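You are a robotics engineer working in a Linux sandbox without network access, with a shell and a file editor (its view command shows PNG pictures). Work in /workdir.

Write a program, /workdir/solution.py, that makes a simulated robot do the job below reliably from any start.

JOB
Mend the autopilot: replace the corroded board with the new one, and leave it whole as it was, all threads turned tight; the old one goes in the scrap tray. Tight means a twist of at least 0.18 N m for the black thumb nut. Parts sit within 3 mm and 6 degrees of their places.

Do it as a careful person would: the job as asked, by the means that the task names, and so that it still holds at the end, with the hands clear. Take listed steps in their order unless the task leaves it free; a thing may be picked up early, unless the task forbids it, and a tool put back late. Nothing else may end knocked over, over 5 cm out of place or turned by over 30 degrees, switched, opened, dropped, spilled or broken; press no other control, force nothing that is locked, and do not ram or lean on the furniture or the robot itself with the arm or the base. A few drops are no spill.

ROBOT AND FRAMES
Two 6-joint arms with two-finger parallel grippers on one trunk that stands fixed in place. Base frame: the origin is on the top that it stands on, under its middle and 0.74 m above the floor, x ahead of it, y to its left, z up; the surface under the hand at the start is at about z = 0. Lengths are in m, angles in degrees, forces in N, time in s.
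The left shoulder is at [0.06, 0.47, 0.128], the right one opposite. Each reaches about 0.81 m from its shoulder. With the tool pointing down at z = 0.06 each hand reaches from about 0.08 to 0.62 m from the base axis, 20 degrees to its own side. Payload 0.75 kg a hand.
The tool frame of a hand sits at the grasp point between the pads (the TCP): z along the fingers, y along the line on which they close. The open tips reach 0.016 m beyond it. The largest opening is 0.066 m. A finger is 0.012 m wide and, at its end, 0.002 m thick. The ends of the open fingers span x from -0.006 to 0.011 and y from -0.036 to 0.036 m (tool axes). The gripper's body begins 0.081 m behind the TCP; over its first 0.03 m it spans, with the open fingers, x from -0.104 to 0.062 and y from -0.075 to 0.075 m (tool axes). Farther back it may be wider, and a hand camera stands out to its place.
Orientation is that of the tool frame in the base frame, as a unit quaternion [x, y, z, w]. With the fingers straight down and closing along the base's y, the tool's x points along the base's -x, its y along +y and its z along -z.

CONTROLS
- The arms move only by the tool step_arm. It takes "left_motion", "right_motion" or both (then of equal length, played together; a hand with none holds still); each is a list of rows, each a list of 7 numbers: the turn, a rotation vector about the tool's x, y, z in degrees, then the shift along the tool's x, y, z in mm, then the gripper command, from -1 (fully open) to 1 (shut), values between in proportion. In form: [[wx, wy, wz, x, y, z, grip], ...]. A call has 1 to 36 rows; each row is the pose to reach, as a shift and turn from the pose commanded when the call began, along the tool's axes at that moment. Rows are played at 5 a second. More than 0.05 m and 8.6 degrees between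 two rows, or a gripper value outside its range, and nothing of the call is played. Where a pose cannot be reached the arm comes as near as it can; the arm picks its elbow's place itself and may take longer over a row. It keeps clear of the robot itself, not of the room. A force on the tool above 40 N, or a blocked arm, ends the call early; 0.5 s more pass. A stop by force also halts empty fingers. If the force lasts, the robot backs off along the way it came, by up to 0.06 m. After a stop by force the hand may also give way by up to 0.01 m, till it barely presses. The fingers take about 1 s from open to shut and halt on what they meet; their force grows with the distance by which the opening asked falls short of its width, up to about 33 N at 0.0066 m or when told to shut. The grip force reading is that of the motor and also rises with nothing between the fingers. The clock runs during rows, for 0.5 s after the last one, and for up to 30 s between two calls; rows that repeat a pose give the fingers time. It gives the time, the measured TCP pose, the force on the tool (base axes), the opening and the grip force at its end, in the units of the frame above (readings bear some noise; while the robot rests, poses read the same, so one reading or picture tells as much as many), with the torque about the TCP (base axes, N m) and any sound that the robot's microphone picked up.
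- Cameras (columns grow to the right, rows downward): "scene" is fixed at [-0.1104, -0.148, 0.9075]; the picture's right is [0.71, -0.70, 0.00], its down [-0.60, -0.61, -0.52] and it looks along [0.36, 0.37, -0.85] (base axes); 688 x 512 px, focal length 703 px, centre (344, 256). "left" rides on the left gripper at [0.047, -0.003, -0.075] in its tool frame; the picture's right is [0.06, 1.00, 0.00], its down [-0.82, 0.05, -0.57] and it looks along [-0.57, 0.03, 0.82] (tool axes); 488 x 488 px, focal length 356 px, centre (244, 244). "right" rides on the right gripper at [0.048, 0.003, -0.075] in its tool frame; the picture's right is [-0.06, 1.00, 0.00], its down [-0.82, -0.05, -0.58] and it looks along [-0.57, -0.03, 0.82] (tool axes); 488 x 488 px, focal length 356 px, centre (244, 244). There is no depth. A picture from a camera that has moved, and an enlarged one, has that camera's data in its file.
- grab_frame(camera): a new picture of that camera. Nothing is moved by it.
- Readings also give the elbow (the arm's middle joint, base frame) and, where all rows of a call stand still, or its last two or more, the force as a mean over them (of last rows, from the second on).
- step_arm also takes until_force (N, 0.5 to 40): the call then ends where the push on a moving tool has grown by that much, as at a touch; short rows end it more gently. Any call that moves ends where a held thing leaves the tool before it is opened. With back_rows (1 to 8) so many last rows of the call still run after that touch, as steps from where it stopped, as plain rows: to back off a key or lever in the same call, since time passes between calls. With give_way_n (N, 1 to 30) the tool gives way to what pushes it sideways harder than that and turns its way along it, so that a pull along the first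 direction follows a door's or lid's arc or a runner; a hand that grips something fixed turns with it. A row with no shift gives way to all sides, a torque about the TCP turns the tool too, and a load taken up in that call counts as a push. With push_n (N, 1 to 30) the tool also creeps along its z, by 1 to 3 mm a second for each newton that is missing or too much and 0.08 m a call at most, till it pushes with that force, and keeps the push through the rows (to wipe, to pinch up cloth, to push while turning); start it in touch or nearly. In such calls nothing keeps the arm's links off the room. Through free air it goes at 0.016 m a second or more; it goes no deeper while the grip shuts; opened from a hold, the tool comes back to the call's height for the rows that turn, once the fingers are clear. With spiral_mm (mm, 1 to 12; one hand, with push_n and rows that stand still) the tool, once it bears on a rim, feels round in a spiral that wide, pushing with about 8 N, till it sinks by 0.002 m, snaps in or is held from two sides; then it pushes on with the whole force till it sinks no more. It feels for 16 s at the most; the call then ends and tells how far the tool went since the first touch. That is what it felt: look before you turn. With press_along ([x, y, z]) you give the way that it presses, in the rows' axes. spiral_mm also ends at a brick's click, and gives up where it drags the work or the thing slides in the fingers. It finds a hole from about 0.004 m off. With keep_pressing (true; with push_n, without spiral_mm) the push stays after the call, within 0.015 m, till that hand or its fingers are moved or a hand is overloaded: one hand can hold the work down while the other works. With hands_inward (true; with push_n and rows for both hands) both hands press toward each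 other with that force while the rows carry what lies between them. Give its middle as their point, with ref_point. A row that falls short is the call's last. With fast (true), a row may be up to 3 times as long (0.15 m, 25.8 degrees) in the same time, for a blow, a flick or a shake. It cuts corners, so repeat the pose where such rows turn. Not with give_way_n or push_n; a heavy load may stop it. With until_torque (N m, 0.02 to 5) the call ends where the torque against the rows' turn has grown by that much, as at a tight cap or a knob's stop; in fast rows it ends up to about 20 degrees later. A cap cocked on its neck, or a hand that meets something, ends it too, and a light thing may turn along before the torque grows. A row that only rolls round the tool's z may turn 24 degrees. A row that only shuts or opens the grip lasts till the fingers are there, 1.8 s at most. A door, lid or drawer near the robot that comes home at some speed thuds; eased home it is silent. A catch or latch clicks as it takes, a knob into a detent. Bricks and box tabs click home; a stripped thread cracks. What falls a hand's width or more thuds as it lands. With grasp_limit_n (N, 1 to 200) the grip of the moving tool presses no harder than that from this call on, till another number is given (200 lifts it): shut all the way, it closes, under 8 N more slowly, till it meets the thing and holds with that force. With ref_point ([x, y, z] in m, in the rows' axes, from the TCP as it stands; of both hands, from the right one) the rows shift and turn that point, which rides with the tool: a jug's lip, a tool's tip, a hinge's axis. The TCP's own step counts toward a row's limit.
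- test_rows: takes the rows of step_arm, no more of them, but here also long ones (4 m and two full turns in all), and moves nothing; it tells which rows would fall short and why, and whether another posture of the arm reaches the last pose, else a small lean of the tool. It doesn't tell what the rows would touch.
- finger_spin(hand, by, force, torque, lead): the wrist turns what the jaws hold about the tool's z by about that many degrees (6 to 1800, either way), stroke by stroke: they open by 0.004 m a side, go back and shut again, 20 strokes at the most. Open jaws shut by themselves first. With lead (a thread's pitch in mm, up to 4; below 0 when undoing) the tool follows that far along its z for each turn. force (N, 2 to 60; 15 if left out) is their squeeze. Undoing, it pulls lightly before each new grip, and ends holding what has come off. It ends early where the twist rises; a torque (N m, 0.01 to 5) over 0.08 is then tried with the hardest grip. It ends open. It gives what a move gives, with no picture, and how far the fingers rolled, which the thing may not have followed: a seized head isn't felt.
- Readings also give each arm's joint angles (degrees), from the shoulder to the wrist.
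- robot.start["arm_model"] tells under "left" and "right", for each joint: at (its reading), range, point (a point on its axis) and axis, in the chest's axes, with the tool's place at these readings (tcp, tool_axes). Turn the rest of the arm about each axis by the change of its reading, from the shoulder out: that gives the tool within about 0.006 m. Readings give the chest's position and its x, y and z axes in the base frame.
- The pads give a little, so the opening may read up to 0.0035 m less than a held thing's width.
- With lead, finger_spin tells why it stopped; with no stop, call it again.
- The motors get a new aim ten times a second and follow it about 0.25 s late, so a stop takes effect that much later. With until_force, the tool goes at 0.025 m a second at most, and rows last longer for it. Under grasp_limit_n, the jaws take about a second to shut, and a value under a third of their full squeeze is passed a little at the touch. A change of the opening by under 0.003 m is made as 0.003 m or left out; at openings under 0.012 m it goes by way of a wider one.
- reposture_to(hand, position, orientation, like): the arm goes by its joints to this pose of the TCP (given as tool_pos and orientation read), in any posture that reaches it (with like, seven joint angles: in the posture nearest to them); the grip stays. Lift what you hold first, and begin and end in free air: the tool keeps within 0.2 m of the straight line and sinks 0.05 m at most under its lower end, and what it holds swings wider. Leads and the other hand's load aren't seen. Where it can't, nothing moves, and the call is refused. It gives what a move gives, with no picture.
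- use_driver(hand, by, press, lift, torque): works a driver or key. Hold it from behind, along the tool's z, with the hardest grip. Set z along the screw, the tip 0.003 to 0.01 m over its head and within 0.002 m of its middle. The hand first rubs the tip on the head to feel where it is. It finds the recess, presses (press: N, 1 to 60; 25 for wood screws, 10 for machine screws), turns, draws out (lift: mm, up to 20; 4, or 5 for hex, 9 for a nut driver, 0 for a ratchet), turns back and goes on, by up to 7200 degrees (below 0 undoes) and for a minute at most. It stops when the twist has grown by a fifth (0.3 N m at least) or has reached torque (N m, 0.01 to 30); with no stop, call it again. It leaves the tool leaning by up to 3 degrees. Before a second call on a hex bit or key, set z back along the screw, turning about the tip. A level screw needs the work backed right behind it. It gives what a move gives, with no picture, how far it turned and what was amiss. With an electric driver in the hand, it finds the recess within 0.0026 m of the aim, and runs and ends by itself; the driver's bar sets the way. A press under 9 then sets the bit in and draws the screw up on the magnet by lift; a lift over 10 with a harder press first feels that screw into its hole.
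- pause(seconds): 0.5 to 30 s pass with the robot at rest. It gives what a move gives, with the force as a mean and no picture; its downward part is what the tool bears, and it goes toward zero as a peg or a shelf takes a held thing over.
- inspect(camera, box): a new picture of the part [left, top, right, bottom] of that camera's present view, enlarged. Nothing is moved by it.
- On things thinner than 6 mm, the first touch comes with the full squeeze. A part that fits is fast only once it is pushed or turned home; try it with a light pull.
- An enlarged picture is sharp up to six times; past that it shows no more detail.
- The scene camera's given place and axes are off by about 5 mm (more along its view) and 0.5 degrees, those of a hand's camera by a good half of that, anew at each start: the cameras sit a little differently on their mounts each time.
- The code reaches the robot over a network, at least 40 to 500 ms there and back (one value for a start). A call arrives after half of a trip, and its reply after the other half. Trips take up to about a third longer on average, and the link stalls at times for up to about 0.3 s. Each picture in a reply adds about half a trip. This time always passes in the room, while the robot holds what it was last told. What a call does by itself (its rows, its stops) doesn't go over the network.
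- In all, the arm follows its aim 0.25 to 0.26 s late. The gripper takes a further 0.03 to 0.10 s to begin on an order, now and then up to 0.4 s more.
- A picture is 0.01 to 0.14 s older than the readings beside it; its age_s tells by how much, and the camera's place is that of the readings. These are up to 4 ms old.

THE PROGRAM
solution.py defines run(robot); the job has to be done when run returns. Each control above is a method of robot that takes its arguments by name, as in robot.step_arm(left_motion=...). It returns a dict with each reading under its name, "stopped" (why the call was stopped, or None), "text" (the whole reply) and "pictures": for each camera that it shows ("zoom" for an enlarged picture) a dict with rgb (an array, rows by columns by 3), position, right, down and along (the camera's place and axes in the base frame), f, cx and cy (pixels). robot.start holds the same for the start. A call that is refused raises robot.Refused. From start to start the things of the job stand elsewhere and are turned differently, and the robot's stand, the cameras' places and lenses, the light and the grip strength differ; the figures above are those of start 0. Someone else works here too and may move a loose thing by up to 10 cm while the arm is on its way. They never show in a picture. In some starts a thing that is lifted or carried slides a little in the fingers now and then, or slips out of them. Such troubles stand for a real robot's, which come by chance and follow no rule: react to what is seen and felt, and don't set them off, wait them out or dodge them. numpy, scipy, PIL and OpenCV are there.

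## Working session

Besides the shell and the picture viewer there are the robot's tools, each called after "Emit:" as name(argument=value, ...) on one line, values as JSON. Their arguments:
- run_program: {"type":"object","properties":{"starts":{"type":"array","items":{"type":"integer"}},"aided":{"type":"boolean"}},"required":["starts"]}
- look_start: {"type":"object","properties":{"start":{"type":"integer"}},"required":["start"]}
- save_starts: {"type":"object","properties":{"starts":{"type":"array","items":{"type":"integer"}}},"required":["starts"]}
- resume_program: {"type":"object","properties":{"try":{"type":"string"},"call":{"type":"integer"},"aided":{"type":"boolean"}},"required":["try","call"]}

Start 0 reads:
time: 0.0
left_tool_pos: [0.3063, 0.1775, 0.2717]
left_orientation: [0.0, 1.0, 0.008, -0.007]
left_ft_force: [0.4, -0.2, 0.3]
left_torque: [-0.02, -0.03, -0.01]
left_opening: 0.0661
left_gripper_force: 0.1
left_joint angles: [49.9, 6.1, 0.0, 73.9, 0.1, 101.2, 49.8]
left_elbow: [0.1191, 0.4, 0.4199]
right_tool_pos: [0.2813, -0.0592, 0.271]
right_orientation: [-0.004, 1.0, -0.01, -0.006]
right_ft_force: [0.2, 0.1, 0.0]
right_torque: [-0.03, 0.01, -0.04]
right_opening: 0.0661
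right_gripper_force: 0.1
right_joint angles: [61.6, 27.0, 0.0, 43.0, 0.1, 111.3, 61.2]
right_elbow: [0.1499, -0.3031, 0.3679]
chest position: [-0.0001, 0.0001, 0.1279]
chest axes: [[1.0, 0.0004, 0.0], [-0.0004, 1.0, 0.0], [0.0, 0.0, 1.0]]
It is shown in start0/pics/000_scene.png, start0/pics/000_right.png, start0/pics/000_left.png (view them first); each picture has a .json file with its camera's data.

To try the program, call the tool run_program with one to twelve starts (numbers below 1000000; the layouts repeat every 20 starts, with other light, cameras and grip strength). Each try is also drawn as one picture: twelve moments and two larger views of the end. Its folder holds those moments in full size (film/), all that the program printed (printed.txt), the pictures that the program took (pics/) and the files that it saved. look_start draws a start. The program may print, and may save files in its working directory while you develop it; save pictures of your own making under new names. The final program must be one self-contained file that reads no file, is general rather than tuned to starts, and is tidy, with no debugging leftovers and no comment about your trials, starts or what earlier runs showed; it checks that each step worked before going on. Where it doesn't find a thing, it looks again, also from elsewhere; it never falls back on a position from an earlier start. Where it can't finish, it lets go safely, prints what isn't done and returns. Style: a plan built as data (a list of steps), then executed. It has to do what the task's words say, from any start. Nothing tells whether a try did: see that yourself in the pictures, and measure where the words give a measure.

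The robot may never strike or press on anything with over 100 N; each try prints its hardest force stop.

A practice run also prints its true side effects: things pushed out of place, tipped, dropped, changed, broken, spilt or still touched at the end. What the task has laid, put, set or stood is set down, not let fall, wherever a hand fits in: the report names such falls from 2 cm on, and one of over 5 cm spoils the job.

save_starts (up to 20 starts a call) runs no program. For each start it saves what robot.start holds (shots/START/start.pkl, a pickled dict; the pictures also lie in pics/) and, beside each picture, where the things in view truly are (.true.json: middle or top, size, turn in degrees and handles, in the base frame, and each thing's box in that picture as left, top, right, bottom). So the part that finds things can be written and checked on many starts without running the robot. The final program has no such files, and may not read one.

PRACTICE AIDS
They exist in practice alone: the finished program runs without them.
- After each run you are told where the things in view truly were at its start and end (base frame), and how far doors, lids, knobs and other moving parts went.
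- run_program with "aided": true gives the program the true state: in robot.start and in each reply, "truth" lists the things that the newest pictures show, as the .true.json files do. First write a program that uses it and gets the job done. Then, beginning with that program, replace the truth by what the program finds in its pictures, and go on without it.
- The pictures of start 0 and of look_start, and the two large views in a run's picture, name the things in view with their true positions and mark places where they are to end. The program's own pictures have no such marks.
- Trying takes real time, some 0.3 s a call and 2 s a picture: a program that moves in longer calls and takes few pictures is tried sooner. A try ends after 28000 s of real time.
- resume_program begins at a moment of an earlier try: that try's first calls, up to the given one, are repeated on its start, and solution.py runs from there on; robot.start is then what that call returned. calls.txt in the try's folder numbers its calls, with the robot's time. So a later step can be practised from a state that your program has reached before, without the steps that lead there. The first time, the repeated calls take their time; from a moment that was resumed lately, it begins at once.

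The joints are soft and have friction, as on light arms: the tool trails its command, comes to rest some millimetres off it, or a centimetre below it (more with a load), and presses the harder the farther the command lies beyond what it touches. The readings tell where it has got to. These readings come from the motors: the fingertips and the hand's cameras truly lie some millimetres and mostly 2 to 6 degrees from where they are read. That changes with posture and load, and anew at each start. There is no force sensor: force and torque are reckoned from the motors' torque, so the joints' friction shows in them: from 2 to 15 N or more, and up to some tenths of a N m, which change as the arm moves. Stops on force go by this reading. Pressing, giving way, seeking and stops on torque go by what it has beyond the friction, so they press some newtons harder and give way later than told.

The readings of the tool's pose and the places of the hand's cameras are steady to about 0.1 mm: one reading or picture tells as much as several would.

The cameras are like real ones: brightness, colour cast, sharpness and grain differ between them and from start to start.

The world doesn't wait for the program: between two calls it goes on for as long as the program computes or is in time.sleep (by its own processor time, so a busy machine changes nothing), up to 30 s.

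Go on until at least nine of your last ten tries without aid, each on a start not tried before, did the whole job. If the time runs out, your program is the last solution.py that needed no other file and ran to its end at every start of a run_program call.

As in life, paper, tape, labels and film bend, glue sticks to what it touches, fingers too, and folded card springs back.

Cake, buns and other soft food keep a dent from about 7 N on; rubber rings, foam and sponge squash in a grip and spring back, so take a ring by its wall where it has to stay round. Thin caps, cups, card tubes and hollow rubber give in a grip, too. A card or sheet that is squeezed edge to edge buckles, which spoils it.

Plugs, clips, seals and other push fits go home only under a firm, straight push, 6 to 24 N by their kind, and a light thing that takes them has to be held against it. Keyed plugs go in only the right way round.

```bash
cd /workdir; ls -laR . | head -50; cat start0/pics/*.json; nproc; free -g; python3 -c "import sys,cv2,scipy,numpy;print(sys.version,cv2.__version__,scipy.__version__,numpy.__version__)"
```

```text
.:
total 16
drwxr-xr-x  4 agent agent 4096 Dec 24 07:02 .
drwxr-xr-x 22 root  root  4096 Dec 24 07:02 ..
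drwxr-xr-x  2 agent agent 4096 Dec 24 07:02 pics
drwxr-xr-x  3 agent agent 4096 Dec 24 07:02 start0

./pics:
total 8
drwxr-xr-x 2 agent agent 4096 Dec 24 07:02 .
drwxr-xr-x 4 agent agent 4096 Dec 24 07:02 ..

./start0:
total 12
drwxr-xr-x 3 agent agent 4096 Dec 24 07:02 .
drwxr-xr-x 4 agent agent 4096 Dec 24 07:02 ..
drwxr-xr-x 2 agent agent 4096 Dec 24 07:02 pics

./start0/pics:
total 1100
drwxr-xr-x 2 agent agent   4096 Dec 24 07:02 .
drwxr-xr-x 3 agent agent   4096 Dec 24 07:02 ..
-rw-r--r-- 1 agent agent    197 Jan  1  1970 000_left.json
-rw-r--r-- 1 agent agent 357399 Jan  1  1970 000_left.png
-rw-r--r-- 1 agent agent    201 Jan  1  1970 000_right.json
-rw-r--r-- 1 agent agent 304742 Jan  1  1970 000_right.png
-rw-r--r-- 1 agent agent    199 Jan  1  1970 000_scene.json
-rw-r--r-- 1 agent agent 435647 Jan  1  1970 000_scene.png
{"position": [0.2592, 0.1741, 0.3475], "right": [-0.059, 0.9981, 0.0182], "down": [0.8252, 0.0385, 0.5636], "along": [0.5618, 0.0482, -0.8259], "f": 356.3, "cx": 244.0, "cy": 244.0, "age_s": 0.117}{"position": [0.2357, -0.0557, 0.3473], "right": [0.0522, 0.9985, -0.0189], "down": [0.8237, -0.0323, 0.5661], "along": [0.5646, -0.0451, -0.8242], "f": 356.3, "cx": 244.0, "cy": 244.0, "age_s": 0.108}{"position": [-0.1104, -0.148, 0.9075], "right": [0.7147, -0.6994, 0.0], "down": [-0.5968, -0.6098, -0.5215], "along": [0.3647, 0.3727, -0.8533], "f": 703.4, "cx": 344.0, "cy": 256.0, "age_s": 0.107}2
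               total        used        free      shared  buff/cache   available
Mem:               3           0           3           0           0           3
Swap:              0           0           0
3.13.15 (main, Aug  5 2026, 12:25:43) [GCC 15.3.0] 4.12.0 1.16.1 2.3.5
```

View /workdir/start0/pics/000_scene.png

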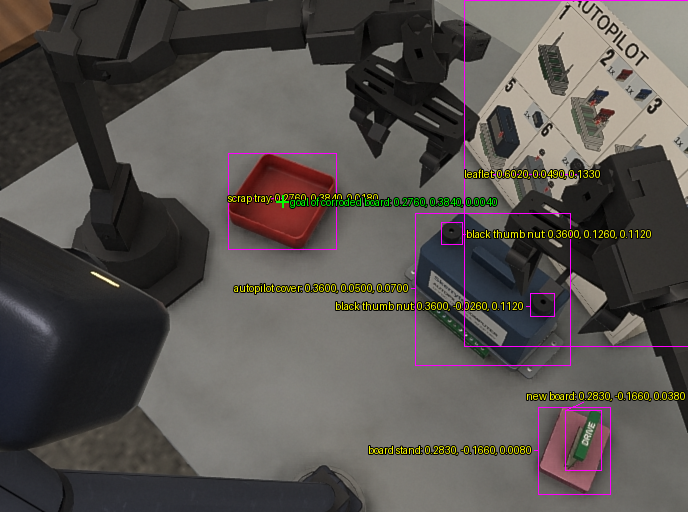

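View /workdir/start0/pics/000_right.png

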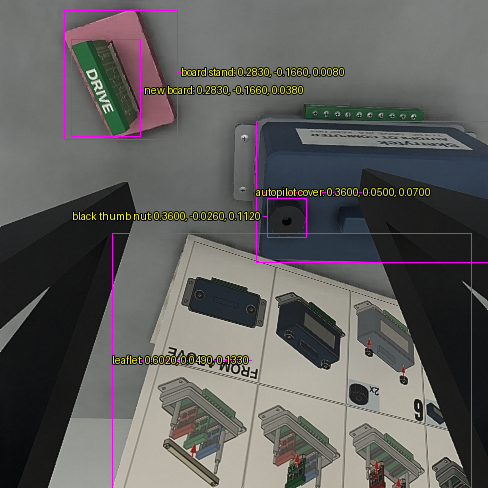

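View /workdir/start0/pics/000_left.png

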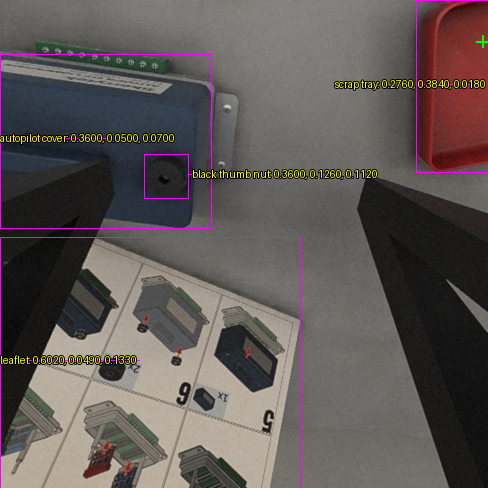

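Emit:
save_starts(starts=[0,1,2,3,4,5,6,7,8,9,10,11,12,13,14,15,16,17,18,19])

```text
shots/0: start.pkl, pics/000_scene.true.json, pics/000_right.true.json, pics/000_left.true.json
shots/1: start.pkl, pics/000_scene.true.json, pics/000_right.true.json, pics/000_left.true.json
shots/2: start.pkl, pics/000_scene.true.json, pics/000_right.true.json, pics/000_left.true.json
shots/3: start.pkl, pics/000_scene.true.json, pics/000_right.true.json, pics/000_left.true.json
shots/4: start.pkl, pics/000_scene.true.json, pics/000_right.true.json, pics/000_left.true.json
shots/5: start.pkl, pics/000_scene.true.json, pics/000_right.true.json, pics/000_left.true.json
shots/6: start.pkl, pics/000_scene.true.json, pics/000_right.true.json, pics/000_left.true.json
shots/7: start.pkl, pics/000_scene.true.json, pics/000_right.true.json, pics/000_left.true.json
shots/8: start.pkl, pics/000_scene.true.json, pics/000_right.true.json, pics/000_left.true.json
shots/9: start.pkl, pics/000_scene.true.json, pics/000_right.true.json, pics/000_left.true.json
shots/10: start.pkl, pics/000_scene.true.json, pics/000_right.true.json, pics/000_left.true.json
shots/11: start.pkl, pics/000_scene.true.json, pics/000_right.true.json, pics/000_left.true.json
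shots/12: start.pkl, pics/000_scene.true.json, pics/000_right.true.json, pics/000_left.true.json
shots/13: start.pkl, pics/000_scene.true.json, pics/000_right.true.json, pics/000_left.true.json
shots/14: start.pkl, pics/000_scene.true.json, pics/000_right.true.json, pics/000_left.true.json
shots/15: start.pkl, pics/000_scene.true.json, pics/000_right.true.json, pics/000_left.true.json
shots/16: start.pkl, pics/000_scene.true.json, pics/000_right.true.json, pics/000_left.true.json
shots/17: start.pkl, pics/000_scene.true.json, pics/000_right.true.json, pics/000_left.true.json
shots/18: start.pkl, pics/000_scene.true.json, pics/000_right.true.json, pics/000_left.true.json
shots/19: start.pkl, pics/000_scene.true.json, pics/000_right.true.json, pics/000_left.true.json
```

```bash
cd /workdir; ls shots/0 shots/0/pics; cat shots/0/pics/000_scene.true.json; echo; python3 -c "
import pickle,pprint
d=pickle.load(open('shots/0/start.pkl','rb'))
for k,v in d.items():
    if k=='pictures':
        for c,p in v.items(): print(c,{a:(b.shape if hasattr(b,'shape') else b) for a,b in p.items()})
    else: print(k, v)
"
python3 -c "
from PIL import Image
W=Image.new('RGB',(688*3,512*3))
for j in range(0,20,9):
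    W=Image.new('RGB',(688*3,512*3))
    for i in range(9):
        if i+j<20: W.paste(Image.open(f'shots/{i+j}/pics/000_scene.png'),(688*(i%3),512*(i//3)))
    W.save(f'/tmp/sc{j}.png')
"
```

```text
shots/0:
pics
start.pkl

shots/0/pics:
000_left.json
000_left.png
000_left.true.json
000_right.json
000_right.png
000_right.true.json
000_scene.json
000_scene.png
000_scene.true.json
{"time_s": 0.0, "things": [{"name": "autopilot cover", "centre": [0.36, 0.05, 0.07], "size": [0.188, 0.094, 0.108], "yaw": -90.0, "tilt": 0, "foot_top_z": [0.016, 0.124], "box": [415, 213, 570, 365]}, {"name": "new board", "centre": [0.283, -0.166, 0.038], "size": [0.012, 0.064, 0.066], "yaw": -73.0, "tilt": 0, "foot_top_z": [0.005, 0.071], "box": [565, 410, 601, 470]}, {"name": "black thumb nut", "centre": [0.36, 0.126, 0.112], "size": [0.028, 0.028, 0.016], "yaw": -90.0, "tilt": 0, "foot_top_z": [0.104, 0.12], "box": [441, 222, 462, 244]}, {"name": "black thumb nut", "centre": [0.36, -0.026, 0.112], "size": [0.028, 0.028, 0.016], "yaw": -90.0, "tilt": 0, "foot_top_z": [0.104, 0.12], "box": [530, 293, 554, 316]}, {"name": "scrap tray", "top": [0.276, 0.384, 0.004], "size": [0.12, 0.12], "yaw": -70.0}, {"name": "board stand", "centre": [0.283, -0.166, 0.008], "size": [0.064, 0.09, 0.015], "yaw": -73.0, "tilt": 0, "foot_top_z": [0.0, 0.015], "box": [538, 407, 610, 494]}, {"name": "scrap tray", "centre": [0.276, 0.384, 0.018], "size": [0.13, 0.13, 0.035], "yaw": -70.0, "tilt": 0, "foot_top_z": [0.0, 0.035], "box": [228, 153, 336, 249]}, {"name": "leaflet", "centre": [0.602, 0.049, 0.133], "size": [0.42, 0.193, 0.265], "yaw": -109.0, "tilt": 0, "foot_top_z": [0.0, 0.265], "box": [464, 0, 688, 346]}]}
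stopped None
text time: 0.0
left_tool_pos: [0.3063, 0.1775, 0.2717]
left_orientation: [0.0, 1.0, 0.008, -0.007]
left_ft_force: [0.4, -0.2, 0.3]
left_torque: [-0.02, -0.03, -0.01]
left_opening: 0.0661
left_gripper_force: 0.1
left_joint angles: [49.9, 6.1, 0.0, 73.9, 0.1, 101.2, 49.8]
left_elbow: [0.1191, 0.4, 0.4199]
right_tool_pos: [0.2813, -0.0592, 0.271]
right_orientation: [-0.004, 1.0, -0.01, -0.006]
right_ft_force: [0.2, 0.1, 0.0]
right_torque: [-0.03, 0.01, -0.04]
right_opening: 0.0661
right_gripper_force: 0.1
right_joint angles: [61.6, 27.0, 0.0, 43.0, 0.1, 111.3, 61.2]
right_elbow: [0.1499, -0.3031, 0.3679]
chest position: [-0.0001, 0.0001, 0.1279]
chest axes: [[1.0, 0.0004, 0.0], [-0.0004, 1.0, 0.0], [0.0, 0.0, 1.0]]
time 0.0
left_tool_pos [0.3063, 0.1775, 0.2717]
left_orientation [0.0, 1.0, 0.008, -0.007]
left_ft_force [0.4, -0.2, 0.3]
left_torque [-0.02, -0.03, -0.01]
left_opening 0.0661
left_gripper_force 0.1
left_joint angles [49.9, 6.1, 0.0, 73.9, 0.1, 101.2, 49.8]
left_elbow [0.1191, 0.4, 0.4199]
right_tool_pos [0.2813, -0.0592, 0.271]
right_orientation [-0.004, 1.0, -0.01, -0.006]
right_ft_force [0.2, 0.1, 0.0]
right_torque [-0.03, 0.01, -0.04]
right_opening 0.0661
right_gripper_force 0.1
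right_joint angles [61.6, 27.0, 0.0, 43.0, 0.1, 111.3, 61.2]
right_elbow [0.1499, -0.3031, 0.3679]
chest position [-0.0001, 0.0001, 0.1279]
chest axes [[1.0, 0.0004, 0.0], [-0.0004, 1.0, 0.0], [0.0, 0.0, 1.0]]
scene {'position': (3,), 'right': (3,), 'down': (3,), 'along': (3,), 'f': 703.4, 'cx': 344.0, 'cy': 256.0, 'age_s': 0.107, 'rgb': (512, 688, 3)}
right {'position': (3,), 'right': (3,), 'down': (3,), 'along': (3,), 'f': 356.3, 'cx': 244.0, 'cy': 244.0, 'age_s': 0.108, 'rgb': (488, 488, 3)}
left {'position': (3,), 'right': (3,), 'down': (3,), 'along': (3,), 'f': 356.3, 'cx': 244.0, 'cy': 244.0, 'age_s': 0.117, 'rgb': (488, 488, 3)}
arm_model {'left': {'at': [49.86, 6.13, 0.0, 73.93, 0.07, 101.22, 49.77], 'range': [[-175.0, 175.0], [-104.0, 70.0], [0.0, 0.0], [2.0, 178.0], [-175.0, 175.0], [-105.0, 126.0], [-175.0, 175.0]], 'point': [[0.06, 0.47, -0.048], [0.06, 0.47, 0.0], [0.06, 0.47, 0.0], [0.1188, 0.4002, 0.292], [0.2458, 0.2496, 0.3265], [0.3093, 0.1743, 0.3437], [0.3077, 0.176, 0.239]], 'axis': [[0.0, 0.0, -1.0], [0.7645, 0.6446, 0.0], [0.0, 0.0, 0.0], [0.7645, 0.6446, 0.0], [-0.635, 0.753, -0.1725], [0.7646, 0.6444, -0.0013], [0.0154, -0.0163, 0.9997]], 'slides': [False, False, False, False, False, False, False], 'tcp': [0.3063, 0.1776, 0.144], 'tool_axes': [[-0.9999, 0.001, 0.0147], [0.0012, 0.9999, 0.0163], [-0.0146, 0.0163, -0.9998]]}, 'right': {'at': [61.63, 27.0, 0.0, 43.05, 0.1, 111.27, 61.19], 'range': [[-175.0, 175.0], [-104.0, 70.0], [0.0, 0.0], [2.0, 178.0], [-175.0, 175.0], [-105.0, 126.0], [-175.0, 175.0]], 'point': [[0.06, -0.47, -0.048], [0.06, -0.47, 0.0], [0.06, -0.47, 0.0], [0.1499, -0.3035, 0.2403], [0.2392, -0.138, 0.3085], [0.2839, -0.0553, 0.3427], [0.2826, -0.0574, 0.2379]], 'axis': [[0.0, 0.0, 1.0], [-0.8799, 0.4751, 0.0], [0.0, 0.0, 0.0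], [-0.8799, 0.4751, 0.0], [0.4466, 0.8271, 0.3412], [-0.8802, 0.4746, 0.0016], [-0.0123, -0.0195, -0.9997]], 'slides': [False, False, False, False, False, False, False], 'tcp': [0.2815, -0.0592, 0.143], 'tool_axes': [[-0.9999, -0.0074, 0.0116], [-0.0076, 0.9998, -0.0194], [-0.0115, -0.0195, -0.9997]]}}
```

View /tmp/sc0.png

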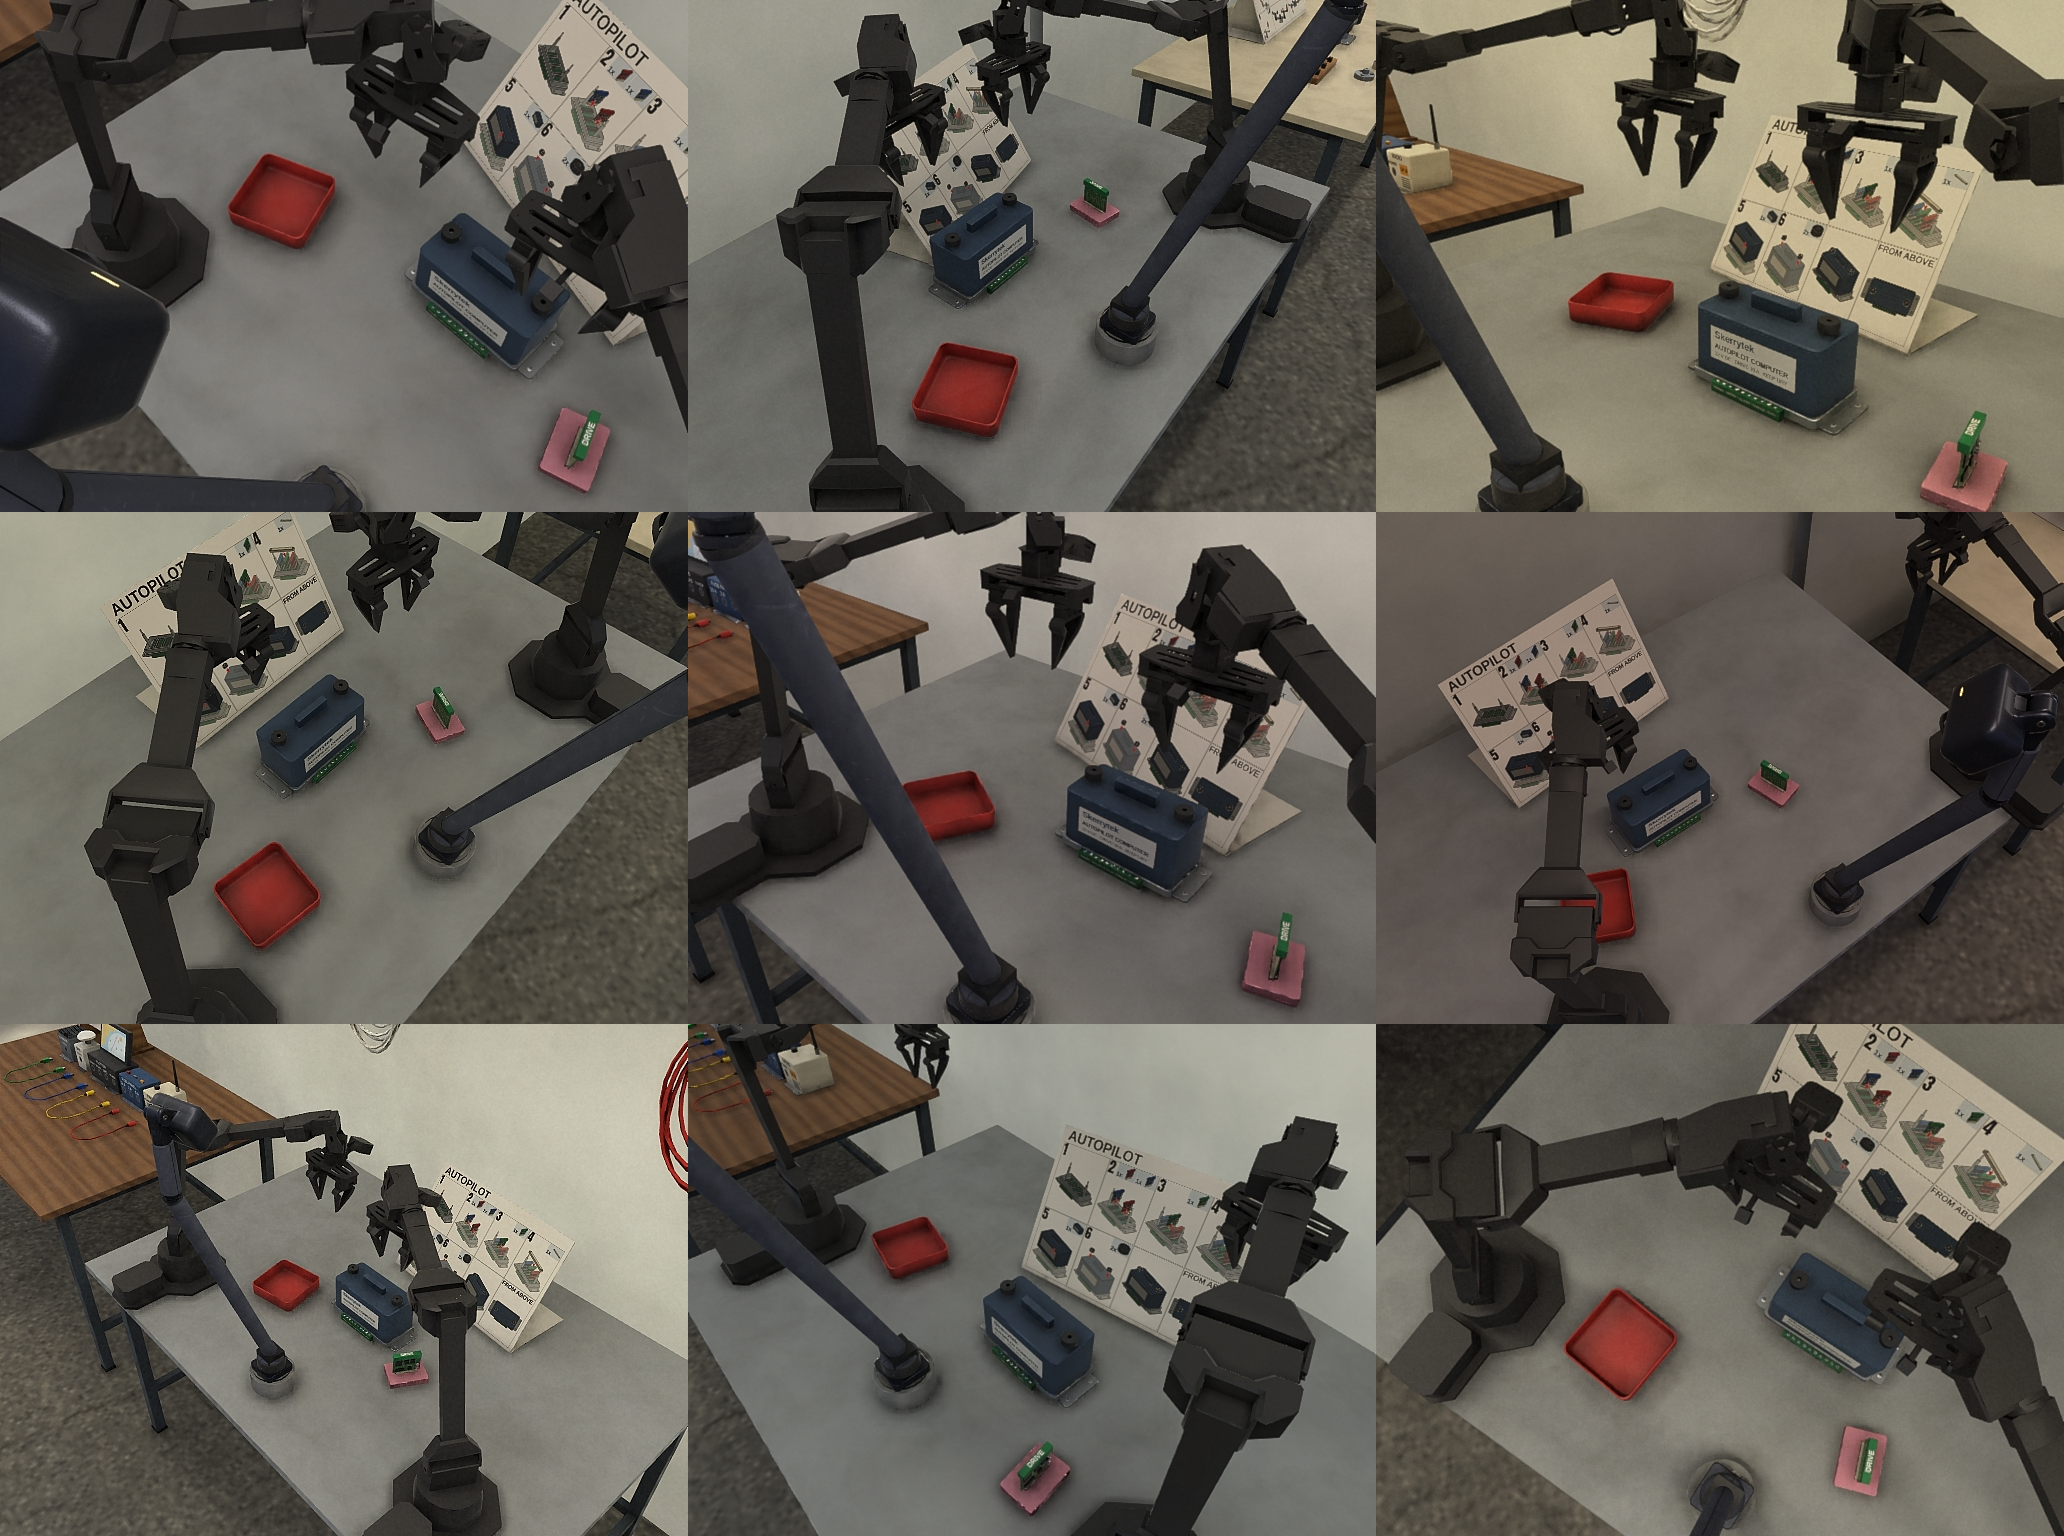

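View /tmp/sc9.png

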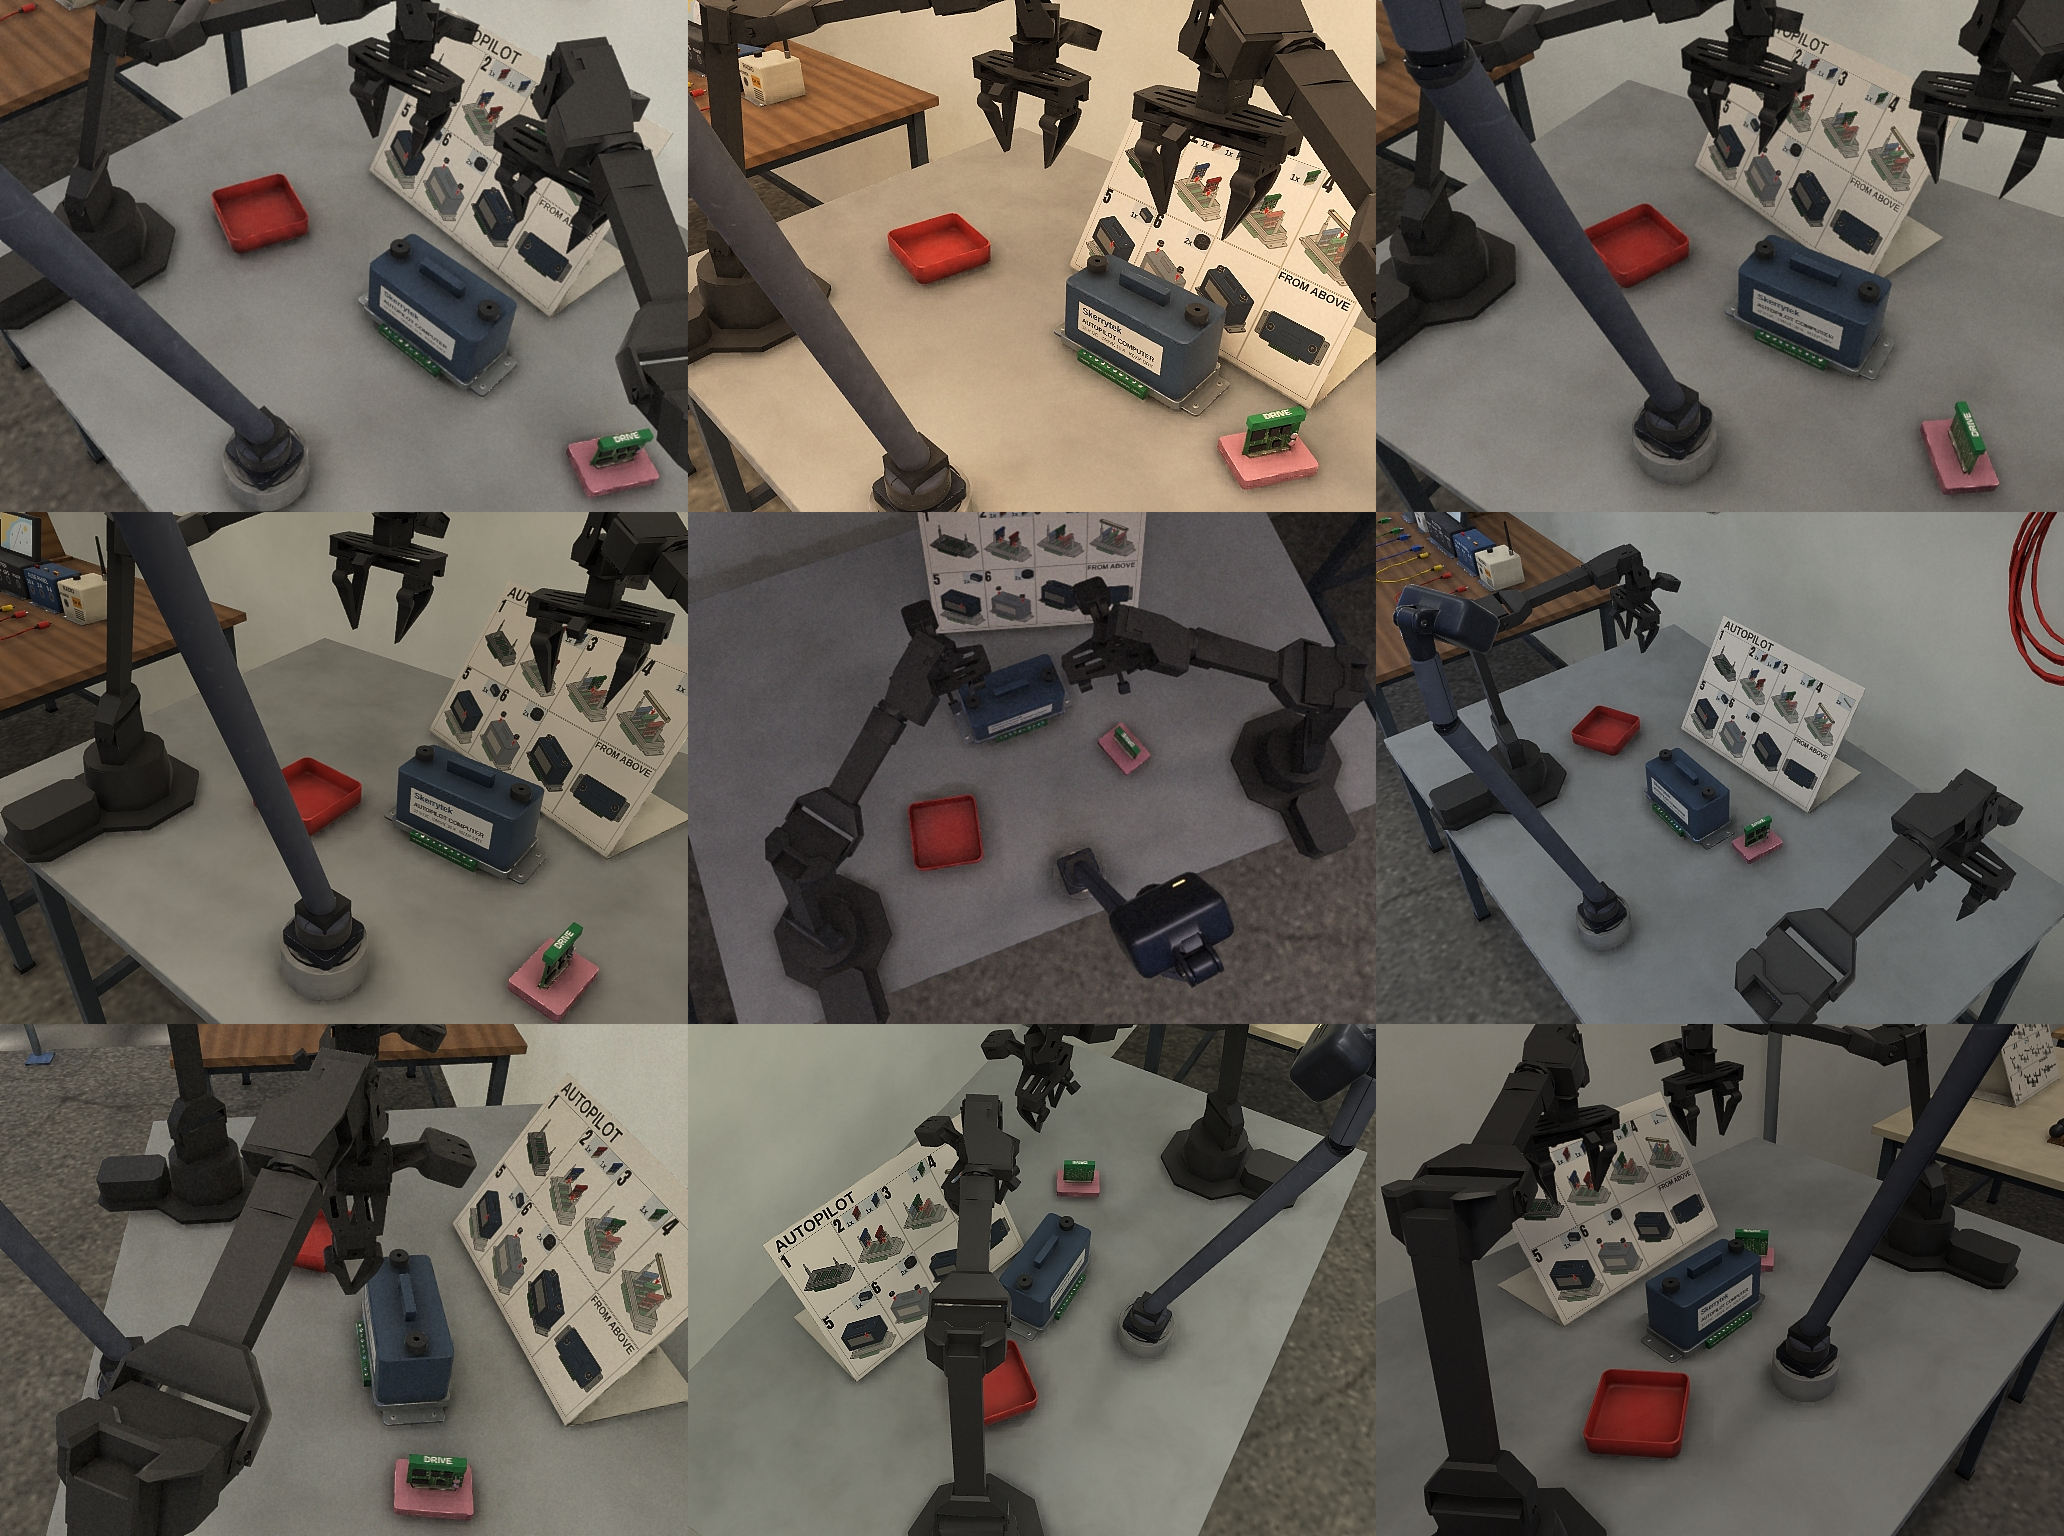

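```bash
cd /workdir; python3 -c "
import json,pickle
for i in range(20):
    T={}
    for c in ['scene','left','right']:
        for t in json.load(open(f'shots/{i}/pics/000_{c}.true.json'))['things']:
            if 'centre' in t: T[(t['name'],tuple(t['centre']))]=t
    d=pickle.load(open(f'shots/{i}/start.pkl','rb'))
    print(i,' | '.join(f\"{k[0][:9]} {t['centre'][0]:.3f},{t['centre'][1]:.3f},{t['centre'][2]:.3f} y{t['yaw']:.0f}\" for k,t in sorted(T.items())))
    print('    L',d['left_tool_pos'],'R',d['right_tool_pos'],'cam',d['pictures']['scene']['position'],d['pictures']['scene']['f'],d['pictures']['left']['f'],d['pictures']['right']['f'],d['chest position'], d['arm_model']['left']['point'][1],d['arm_model']['right']['point'][1])
"
```

```text
0 autopilot 0.360,0.050,0.070 y-90 | black thu 0.360,-0.026,0.112 y-90 | black thu 0.360,0.126,0.112 y-90 | board sta 0.283,-0.166,0.008 y-73 | leaflet 0.602,0.049,0.133 y-109 | new board 0.283,-0.166,0.038 y-73 | scrap tra 0.276,0.384,0.018 y-70
    L [0.3063, 0.1775, 0.2717] R [0.2813, -0.0592, 0.271] cam [-0.1104 -0.148   0.9075] 703.4 356.3 356.3 [-0.0001, 0.0001, 0.1279] [0.06, 0.47, 0.0] [0.06, -0.47, 0.0]
1 autopilot 0.310,0.000,0.070 y-90 | black thu 0.310,-0.076,0.112 y-90 | black thu 0.310,0.076,0.112 y-90 | board sta 0.241,-0.271,0.008 y-101 | leaflet 0.520,-0.122,0.133 y-77 | new board 0.241,-0.271,0.038 y-101 | scrap tra 0.133,0.239,0.018 y-66
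    L [0.3348, 0.1136, 0.2709] R [0.3298, -0.1264, 0.2712] cam [-0.2685  0.5805  0.7367] 571.7 356.3 356.3 [-0.0001, -0.0002, 0.1279] [0.06, 0.47, 0.0] [0.06, -0.47, 0.0]
2 autopilot 0.360,0.000,0.070 y-90 | black thu 0.360,-0.076,0.112 y-90 | black thu 0.360,0.076,0.112 y-90 | board sta 0.339,-0.262,0.008 y-82 | leaflet 0.666,0.104,0.133 y-97 | new board 0.339,-0.262,0.038 y-82 | scrap tra 0.380,0.314,0.018 y-67
    L [0.3207, 0.1485, 0.2717] R [0.3286, -0.1277, 0.271] cam [-0.2599 -0.4537  0.4707] 687.0 356.3 356.3 [-0.0, -0.0001, 0.1278] [0.06, 0.47, 0.0] [0.06, -0.47, 0.0]
3 autopilot 0.310,0.000,0.070 y-90 | black thu 0.310,-0.076,0.112 y-90 | black thu 0.310,0.076,0.112 y-90 | board sta 0.175,-0.212,0.008 y-115 | leaflet 0.572,-0.051,0.133 y-89 | new board 0.175,-0.212,0.038 y-115 | scrap tra 0.153,0.261,0.018 y-97
    L [0.3307, 0.1259, 0.2712] R [0.2564, -0.133, 0.296] cam [-0.1621  0.3957  0.9092] 568.6 356.3 356.3 [-0.0, 0.0, 0.1281] [0.06, 0.47, 0.0] [0.06, -0.47, 0.0]
4 autopilot 0.360,0.050,0.070 y-90 | black thu 0.360,-0.026,0.112 y-90 | black thu 0.360,0.126,0.112 y-90 | board sta 0.288,-0.207,0.008 y-73 | leaflet 0.587,0.120,0.133 y-103 | new board 0.288,-0.207,0.038 y-73 | scrap tra 0.247,0.332,0.018 y-119
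    L [0.2988, 0.1904, 0.3089] R [0.2806, -0.0646, 0.2709] cam [-0.3153 -0.3316  0.6419] 652.4 356.3 356.3 [-0.0, 0.0, 0.128] [0.06, 0.47, 0.0] [0.06, -0.47, 0.0]
5 autopilot 0.360,0.150,0.070 y-90 | black thu 0.360,0.074,0.112 y-90 | black thu 0.360,0.226,0.112 y-90 | leaflet 0.672,0.186,0.133 y-82 | new board 0.271,-0.071,0.038 y-75 | scrap tra 0.253,0.368,0.018 y-116
    L [0.306, 0.2858, 0.3194] R [0.3005, -0.47, 0.3244] cam [-0.3238  0.5053  1.2389] 703.4 356.3 356.3 [-0.0, 0.0001, 0.1281] [0.06, 0.47, 0.0] [0.06, -0.47, 0.0]
6 autopilot 0.310,0.000,0.070 y-90 | black thu 0.310,-0.076,0.112 y-90 | black thu 0.310,0.076,0.112 y-90 | board sta 0.238,-0.186,0.008 y-120 | leaflet 0.584,-0.098,0.133 y-95 | new board 0.238,-0.186,0.038 y-120 | scrap tra 0.215,0.227,0.018 y-79
    L [0.314, 0.1638, 0.2724] R [0.2735, -0.089, 0.2712] cam [-0.5813 -0.8967  1.2114] 703.4 356.3 356.3 [-0.0, -0.0, 0.1279] [0.06, 0.47, 0.0] [0.06, -0.47, 0.0]
7 autopilot 0.210,-0.100,0.070 y-90 | black thu 0.210,-0.176,0.112 y-90 | black thu 0.210,-0.024,0.112 y-90 | board sta 0.050,-0.274,0.008 y-83 | leaflet 0.472,-0.099,0.133 y-78 | new board 0.050,-0.274,0.038 y-83 | scrap tra 0.187,0.279,0.018 y-102
    L [0.3957, 0.4704, 0.2651] R [0.3966, -0.3483, 0.2722] cam [-0.1884 -0.5405  0.7951] 537.3 356.3 356.3 [-0.0001, 0.0001, 0.1279] [0.06, 0.47, 0.0] [0.06, -0.47, 0.0]
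8 autopilot 0.310,0.000,0.070 y-90 | black thu 0.310,-0.076,0.112 y-90 | black thu 0.310,0.076,0.112 y-90 | board sta 0.155,-0.147,0.008 y-71 | leaflet 0.583,0.085,0.133 y-96 | new board 0.155,-0.147,0.038 y-71 | scrap tra 0.097,0.251,0.018 y-95
    L [0.317, 0.1569, 0.2721] R [0.2775, -0.0762, 0.2712] cam [0.0375 0.0523 1.0414] 665.8 356.3 356.3 [0.0, -0.0001, 0.128] [0.06, 0.47, 0.0] [0.06, -0.47, 0.0]
9 autopilot 0.310,0.000,0.070 y-90 | black thu 0.310,-0.076,0.112 y-90 | black thu 0.310,0.076,0.112 y-90 | board sta 0.306,-0.288,0.008 y-122 | leaflet 0.569,0.095,0.133 y-97 | new board 0.306,-0.288,0.038 y-122 | scrap tra 0.279,0.352,0.018 y-111
    L [0.3349, 0.1124, 0.2707] R [0.3334, -0.1127, 0.2713] cam [-0.221  -0.3496  0.8061] 703.4 356.3 356.3 [-0.0001, 0.0001, 0.1281] [0.06, 0.47, 0.0] [0.06, -0.47, 0.0]
10 autopilot 0.360,0.000,0.070 y-90 | black thu 0.360,-0.076,0.112 y-90 | black thu 0.360,0.076,0.112 y-90 | board sta 0.320,-0.209,0.008 y-122 | leaflet 0.538,-0.009,0.133 y-95 | new board 0.320,-0.209,0.038 y-122 | scrap tra 0.337,0.383,0.018 y-103
    L [0.315, 0.1615, 0.2718] R [0.2695, -0.1019, 0.2983] cam [-0.2568 -0.4007  0.6227] 703.4 356.3 356.3 [-0.0001, -0.0001, 0.128] [0.06, 0.47, 0.0] [0.06, -0.47, 0.0]
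11 autopilot 0.260,-0.050,0.070 y-90 | black thu 0.260,-0.126,0.112 y-90 | black thu 0.260,0.026,0.112 y-90 | board sta 0.167,-0.295,0.008 y-53 | leaflet 0.530,0.078,0.133 y-109 | new board 0.167,-0.295,0.038 y-53 | scrap tra 0.259,0.256,0.018 y-110
    L [0.2773, 0.0818, 0.271] R [0.2923, -0.1993, 0.3008] cam [-0.3562 -0.2844  0.7203] 667.4 356.3 356.3 [-0.0001, 0.0001, 0.1281] [0.06, 0.47, 0.0] [0.06, -0.47, 0.0]
12 autopilot 0.310,0.000,0.070 y-90 | black thu 0.310,-0.076,0.112 y-90 | black thu 0.310,0.076,0.112 y-90 | board sta 0.148,-0.216,0.008 y-96 | leaflet 0.555,-0.021,0.133 y-110 | new board 0.148,-0.216,0.038 y-96 | scrap tra 0.220,0.231,0.018 y-92
    L [0.2607, 0.1258, 0.3097] R [0.3344, -0.1118, 0.2709] cam [-0.366  -0.3401  0.6015] 629.9 356.3 356.3 [0.0001, 0.0001, 0.1279] [0.06, 0.47, 0.0] [0.06, -0.47, 0.0]
13 autopilot 0.360,0.000,0.070 y-90 | black thu 0.360,-0.076,0.112 y-90 | black thu 0.360,0.076,0.112 y-90 | board sta 0.198,-0.177,0.008 y-72 | leaflet 0.600,-0.137,0.133 y-107 | new board 0.198,-0.177,0.038 y-72 | scrap tra 0.162,0.209,0.018 y-102
    L [0.3314, 0.1243, 0.2714] R [0.2559, -0.1343, 0.3001] cam [-0.0912  0.1382  1.3624] 703.4 356.3 356.3 [0.0, 0.0, 0.128] [0.06, 0.47, 0.0] [0.06, -0.47, 0.0]
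14 autopilot 0.310,0.150,0.070 y-90 | black thu 0.310,0.074,0.112 y-90 | black thu 0.310,0.226,0.112 y-90 | leaflet 0.587,0.193,0.133 y-85 | new board 0.361,-0.025,0.038 y-95 | scrap tra 0.313,0.490,0.018 y-64
    L [0.3906, 0.4385, 0.273] R [0.3003, -0.47, 0.3239] cam [-0.3302 -0.7523  1.1147] 703.4 356.3 356.3 [-0.0001, 0.0, 0.1279] [0.06, 0.47, 0.0] [0.06, -0.47, 0.0]
15 autopilot 0.360,0.050,0.070 y-90 | black thu 0.360,-0.026,0.112 y-90 | black thu 0.360,0.126,0.112 y-90 | board sta 0.366,-0.162,0.008 y-99 | leaflet 0.614,0.133,0.133 y-81 | new board 0.366,-0.162,0.038 y-99 | scrap tra 0.234,0.302,0.018 y-113
    L [0.2931, 0.1988, 0.2938] R [0.2828, -0.0524, 0.2709] cam [ 0.2353 -0.5234  0.7098] 647.9 356.3 356.3 [0.0001, -0.0, 0.1281] [0.06, 0.47, 0.0] [0.06, -0.47, 0.0]
16 autopilot 0.210,0.000,0.070 y-90 | black thu 0.210,-0.076,0.112 y-90 | black thu 0.210,0.076,0.112 y-90 | board sta 0.280,-0.262,0.008 y-61 | leaflet 0.437,0.121,0.133 y-104 | new board 0.280,-0.262,0.038 y-61 | scrap tra 0.182,0.235,0.018 y-129
    L [0.2786, 0.0761, 0.2714] R [0.31, -0.1686, 0.2724] cam [-0.1561  0.6724  1.1363] 703.4 356.3 356.3 [0.0001, -0.0, 0.1281] [0.06, 0.47, 0.0] [0.06, -0.47, 0.0]
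17 autopilot 0.210,0.000,0.070 y-90 | black thu 0.210,-0.076,0.112 y-90 | black thu 0.210,0.076,0.112 y-90 | board sta 0.267,-0.187,0.008 y-52 | leaflet 0.480,-0.019,0.133 y-85 | new board 0.267,-0.187,0.038 y-52 | scrap tra 0.120,0.226,0.018 y-51
    L [0.3212, 0.1478, 0.2714] R [0.3286, -0.1286, 0.2713] cam [-0.3425  0.5567  0.6552] 584.5 356.3 356.3 [-0.0, 0.0001, 0.1281] [0.06, 0.47, 0.0] [0.06, -0.47, 0.0]
18 autopilot 0.360,0.050,0.070 y-90 | black thu 0.360,-0.026,0.112 y-90 | black thu 0.360,0.126,0.112 y-90 | board sta 0.301,-0.197,0.008 y-113 | leaflet 0.613,0.097,0.133 y-95 | new board 0.301,-0.197,0.038 y-113 | scrap tra 0.223,0.274,0.018 y-54
    L [0.3, 0.1886, 0.2723] R [0.2829, -0.051, 0.2704] cam [-0.0209  0.1341  0.972 ] 575.9 356.3 356.3 [0.0002, -0.0, 0.1281] [0.06, 0.47, 0.0] [0.06, -0.47, 0.0]
19 autopilot 0.360,-0.050,0.070 y-90 | black thu 0.360,-0.126,0.112 y-90 | black thu 0.360,0.026,0.112 y-90 | board sta 0.210,-0.249,0.008 y-75 | leaflet 0.584,0.006,0.133 y-77 | new board 0.210,-0.249,0.038 y-75 | scrap tra 0.349,0.328,0.018 y-91
    L [0.28, 0.0708, 0.2713] R [0.3209, -0.1474, 0.2721] cam [-0.2996  0.5713  0.4603] 703.4 356.3 356.3 [-0.0001, -0.0, 0.1279] [0.06, 0.47, 0.0] [0.06, -0.47, 0.0]
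```

```bash
cd /workdir; cat > solution.py <<'EOF'
import numpy as np
from PIL import Image
def run(robot):
    print([a for a in dir(robot) if not a.startswith('_')])
    r=robot.inspect(camera='scene', box=[290,100,500,310])
    print(r.keys(), r['text'])
    for k,p in r['pictures'].items(): print(k,{a:(b.shape if a=='rgb' else b) for a,b in p.items()})
    r=robot.inspect(camera='scene', box=[320,120,440,220])
    r=robot.inspect(camera='scene', box=[390,140,500,250])
    r=robot.inspect(camera='scene', box=[300,180,400,280])
    r=robot.inspect(camera='scene', box=[370,200,470,300])
    r=robot.step_arm(left_motion=[[0,0,0,0,0,-10,-1]])
    print(r.keys(), r['text'])
    print(r.get('truth'))
EOF
```

```text
(no output)
```

Emit:
run_program(starts=[14], aided=true)

```text
start 14: the program ran to its end; ended at 3 s after 6 calls; force stops 0; side effects: none; picture: runs/002_start14/film.png
truly, at the start (base frame, m): autopilot cover middle [0.31, 0.15, 0.07], turned -90.0 degrees; new board middle [0.361, -0.025, 0.038], turned -95.0 degrees; black thumb nut middle [0.31, 0.226, 0.112], turned -90.0 degrees; black thumb nut middle [0.31, 0.074, 0.112], turned -90.0 degrees; scrap tray top [0.313, 0.49, 0.004], turned -64.0 degrees; scrap tray middle [0.313, 0.49, 0.018], turned -64.0 degrees; leaflet middle [0.587, 0.193, 0.133], turned -85.0 degrees
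truly, at the end (base frame, m): autopilot cover middle [0.31, 0.15, 0.07], turned -90.0 degrees; new board middle [0.361, -0.025, 0.038], turned -95.0 degrees; black thumb nut middle [0.31, 0.226, 0.112], turned -90.0 degrees; black thumb nut middle [0.31, 0.074, 0.112], turned -90.0 degrees; scrap tray top [0.313, 0.49, 0.004], turned -64.0 degrees; scrap tray middle [0.313, 0.49, 0.018], turned -64.0 degrees; leaflet middle [0.587, 0.193, 0.133], turned -85.0 degrees
d cy of its own', 'truth', 'pictures']) 2.44 times; it has an f, cx and cy of its own
zoom {'position': array([-0.3302, -0.7523,  1.1147]), 'right': array([ 0.7757, -0.6311,  0.    ]), 'down': array([-0.4173, -0.513 , -0.7501]), 'along': array([ 0.4734,  0.5819, -0.6613]), 'f': 1714.8, 'cx': 219.7, 'cy': 380.3, 'age_s': 0.084, 'rgb': (512, 688, 3)}
dict_keys(['stopped', 'text', 'time', 'left_tool_pos', 'left_orientation', 'left_ft_force', 'left_torque', 'left_opening', 'left_gripper_force', 'left_joint angles', 'left_elbow', 'right_tool_pos', 'right_orientation', 'right_ft_force', 'right_torque', 'right_opening', 'right_gripper_force', 'right_joint angles', 'right_elbow', "left joints allow a turn about the tool's z of", 'chest position', 'chest axes', 'truth', 'pictures']) time: 3.3
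left_tool_pos: [0.3885, 0.4387, 0.2812]
left_orientation: [-0.001, 1.0, 0.001, -0.01]
left_ft_force: [-4.9, 0.3, -4.0]
left_torque: [0.06, -0.07, 0.02]
left_opening: 0.066
left_gripper_force: 0.0
left_joint angles: [5.5, -4.0, 0.0, 84.5, 0.0, 100.7, 5.5]
left_elbow: [0.0979, 0.4661, 0.4312]
right_tool_pos: [0.3002, -0.47, 0.324]
right_orientation: [-0.001, 1.0, 0.0, -0.009]
right_ft_force: [0.0, 0.5, -0.8]
right_torque: [-0.02, -0.06, -0.01]
right_opening: 0.066
right_gripper_force: 0.1
right_joint angles: [0.0, -19.0, 0.0, 91.0, 0.0, 109.0, -0.2]
right_elbow: [0.0178, -0.4699, 0.4311]
left joints allow a turn about the tool's z of: [180.0, -170.0]
chest position: [-0.0001, 0.0, 0.1279]
chest axes: [[1.0, 0.0, 0.0], [0.0, 1.0, 0.0], [0.0, 0.0, 1.0]]
[{'name': 'autopilot cover', 'centre': [0.31, 0.15, 0.07], 'size': [0.188, 0.094, 0.108], 'yaw': -90.0, 'tilt': 0, 'foot_top_z': [0.016, 0.124]}, {'name': 'new board', 'centre': [0.361, -0.025, 0.038], 'size': [0.012, 0.064, 0.066], 'yaw': -95.0, 'tilt': 0, 'foot_top_z': [0.005, 0.071]}, {'name': 'black thumb nut', 'centre': [0.31, 0.226, 0.112], 'size': [0.028, 0.028, 0.016], 'yaw': -90.0, 'tilt': 0, 'foot_top_z': [0.104, 0.12]}, {'name': 'black thumb nut', 'centre': [0.31, 0.074, 0.112], 'size': [0.028, 0.028, 0.016], 'yaw': -90.0, 'tilt': 0, 'foot_top_z': [0.104, 0.12]}, {'name': 'scrap tray', 'top': [0.313, 0.49, 0.004], 'size': [0.12, 0.12], 'yaw': -64.0}, {'name': 'scrap tray', 'centre': [0.313, 0.49, 0.018], 'size': [0.13, 0.13, 0.035], 'yaw': -64.0, 'tilt': 0, 'foot_top_z': [0.0, 0.035]}, {'name': 'leaflet', 'centre': [0.587, 0.193, 0.133], 'size': [0.42, 0.193, 0.265], 'yaw': -85.0, 'tilt': 0, 'foot_top_z': [0.0, 0.265]}]
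```

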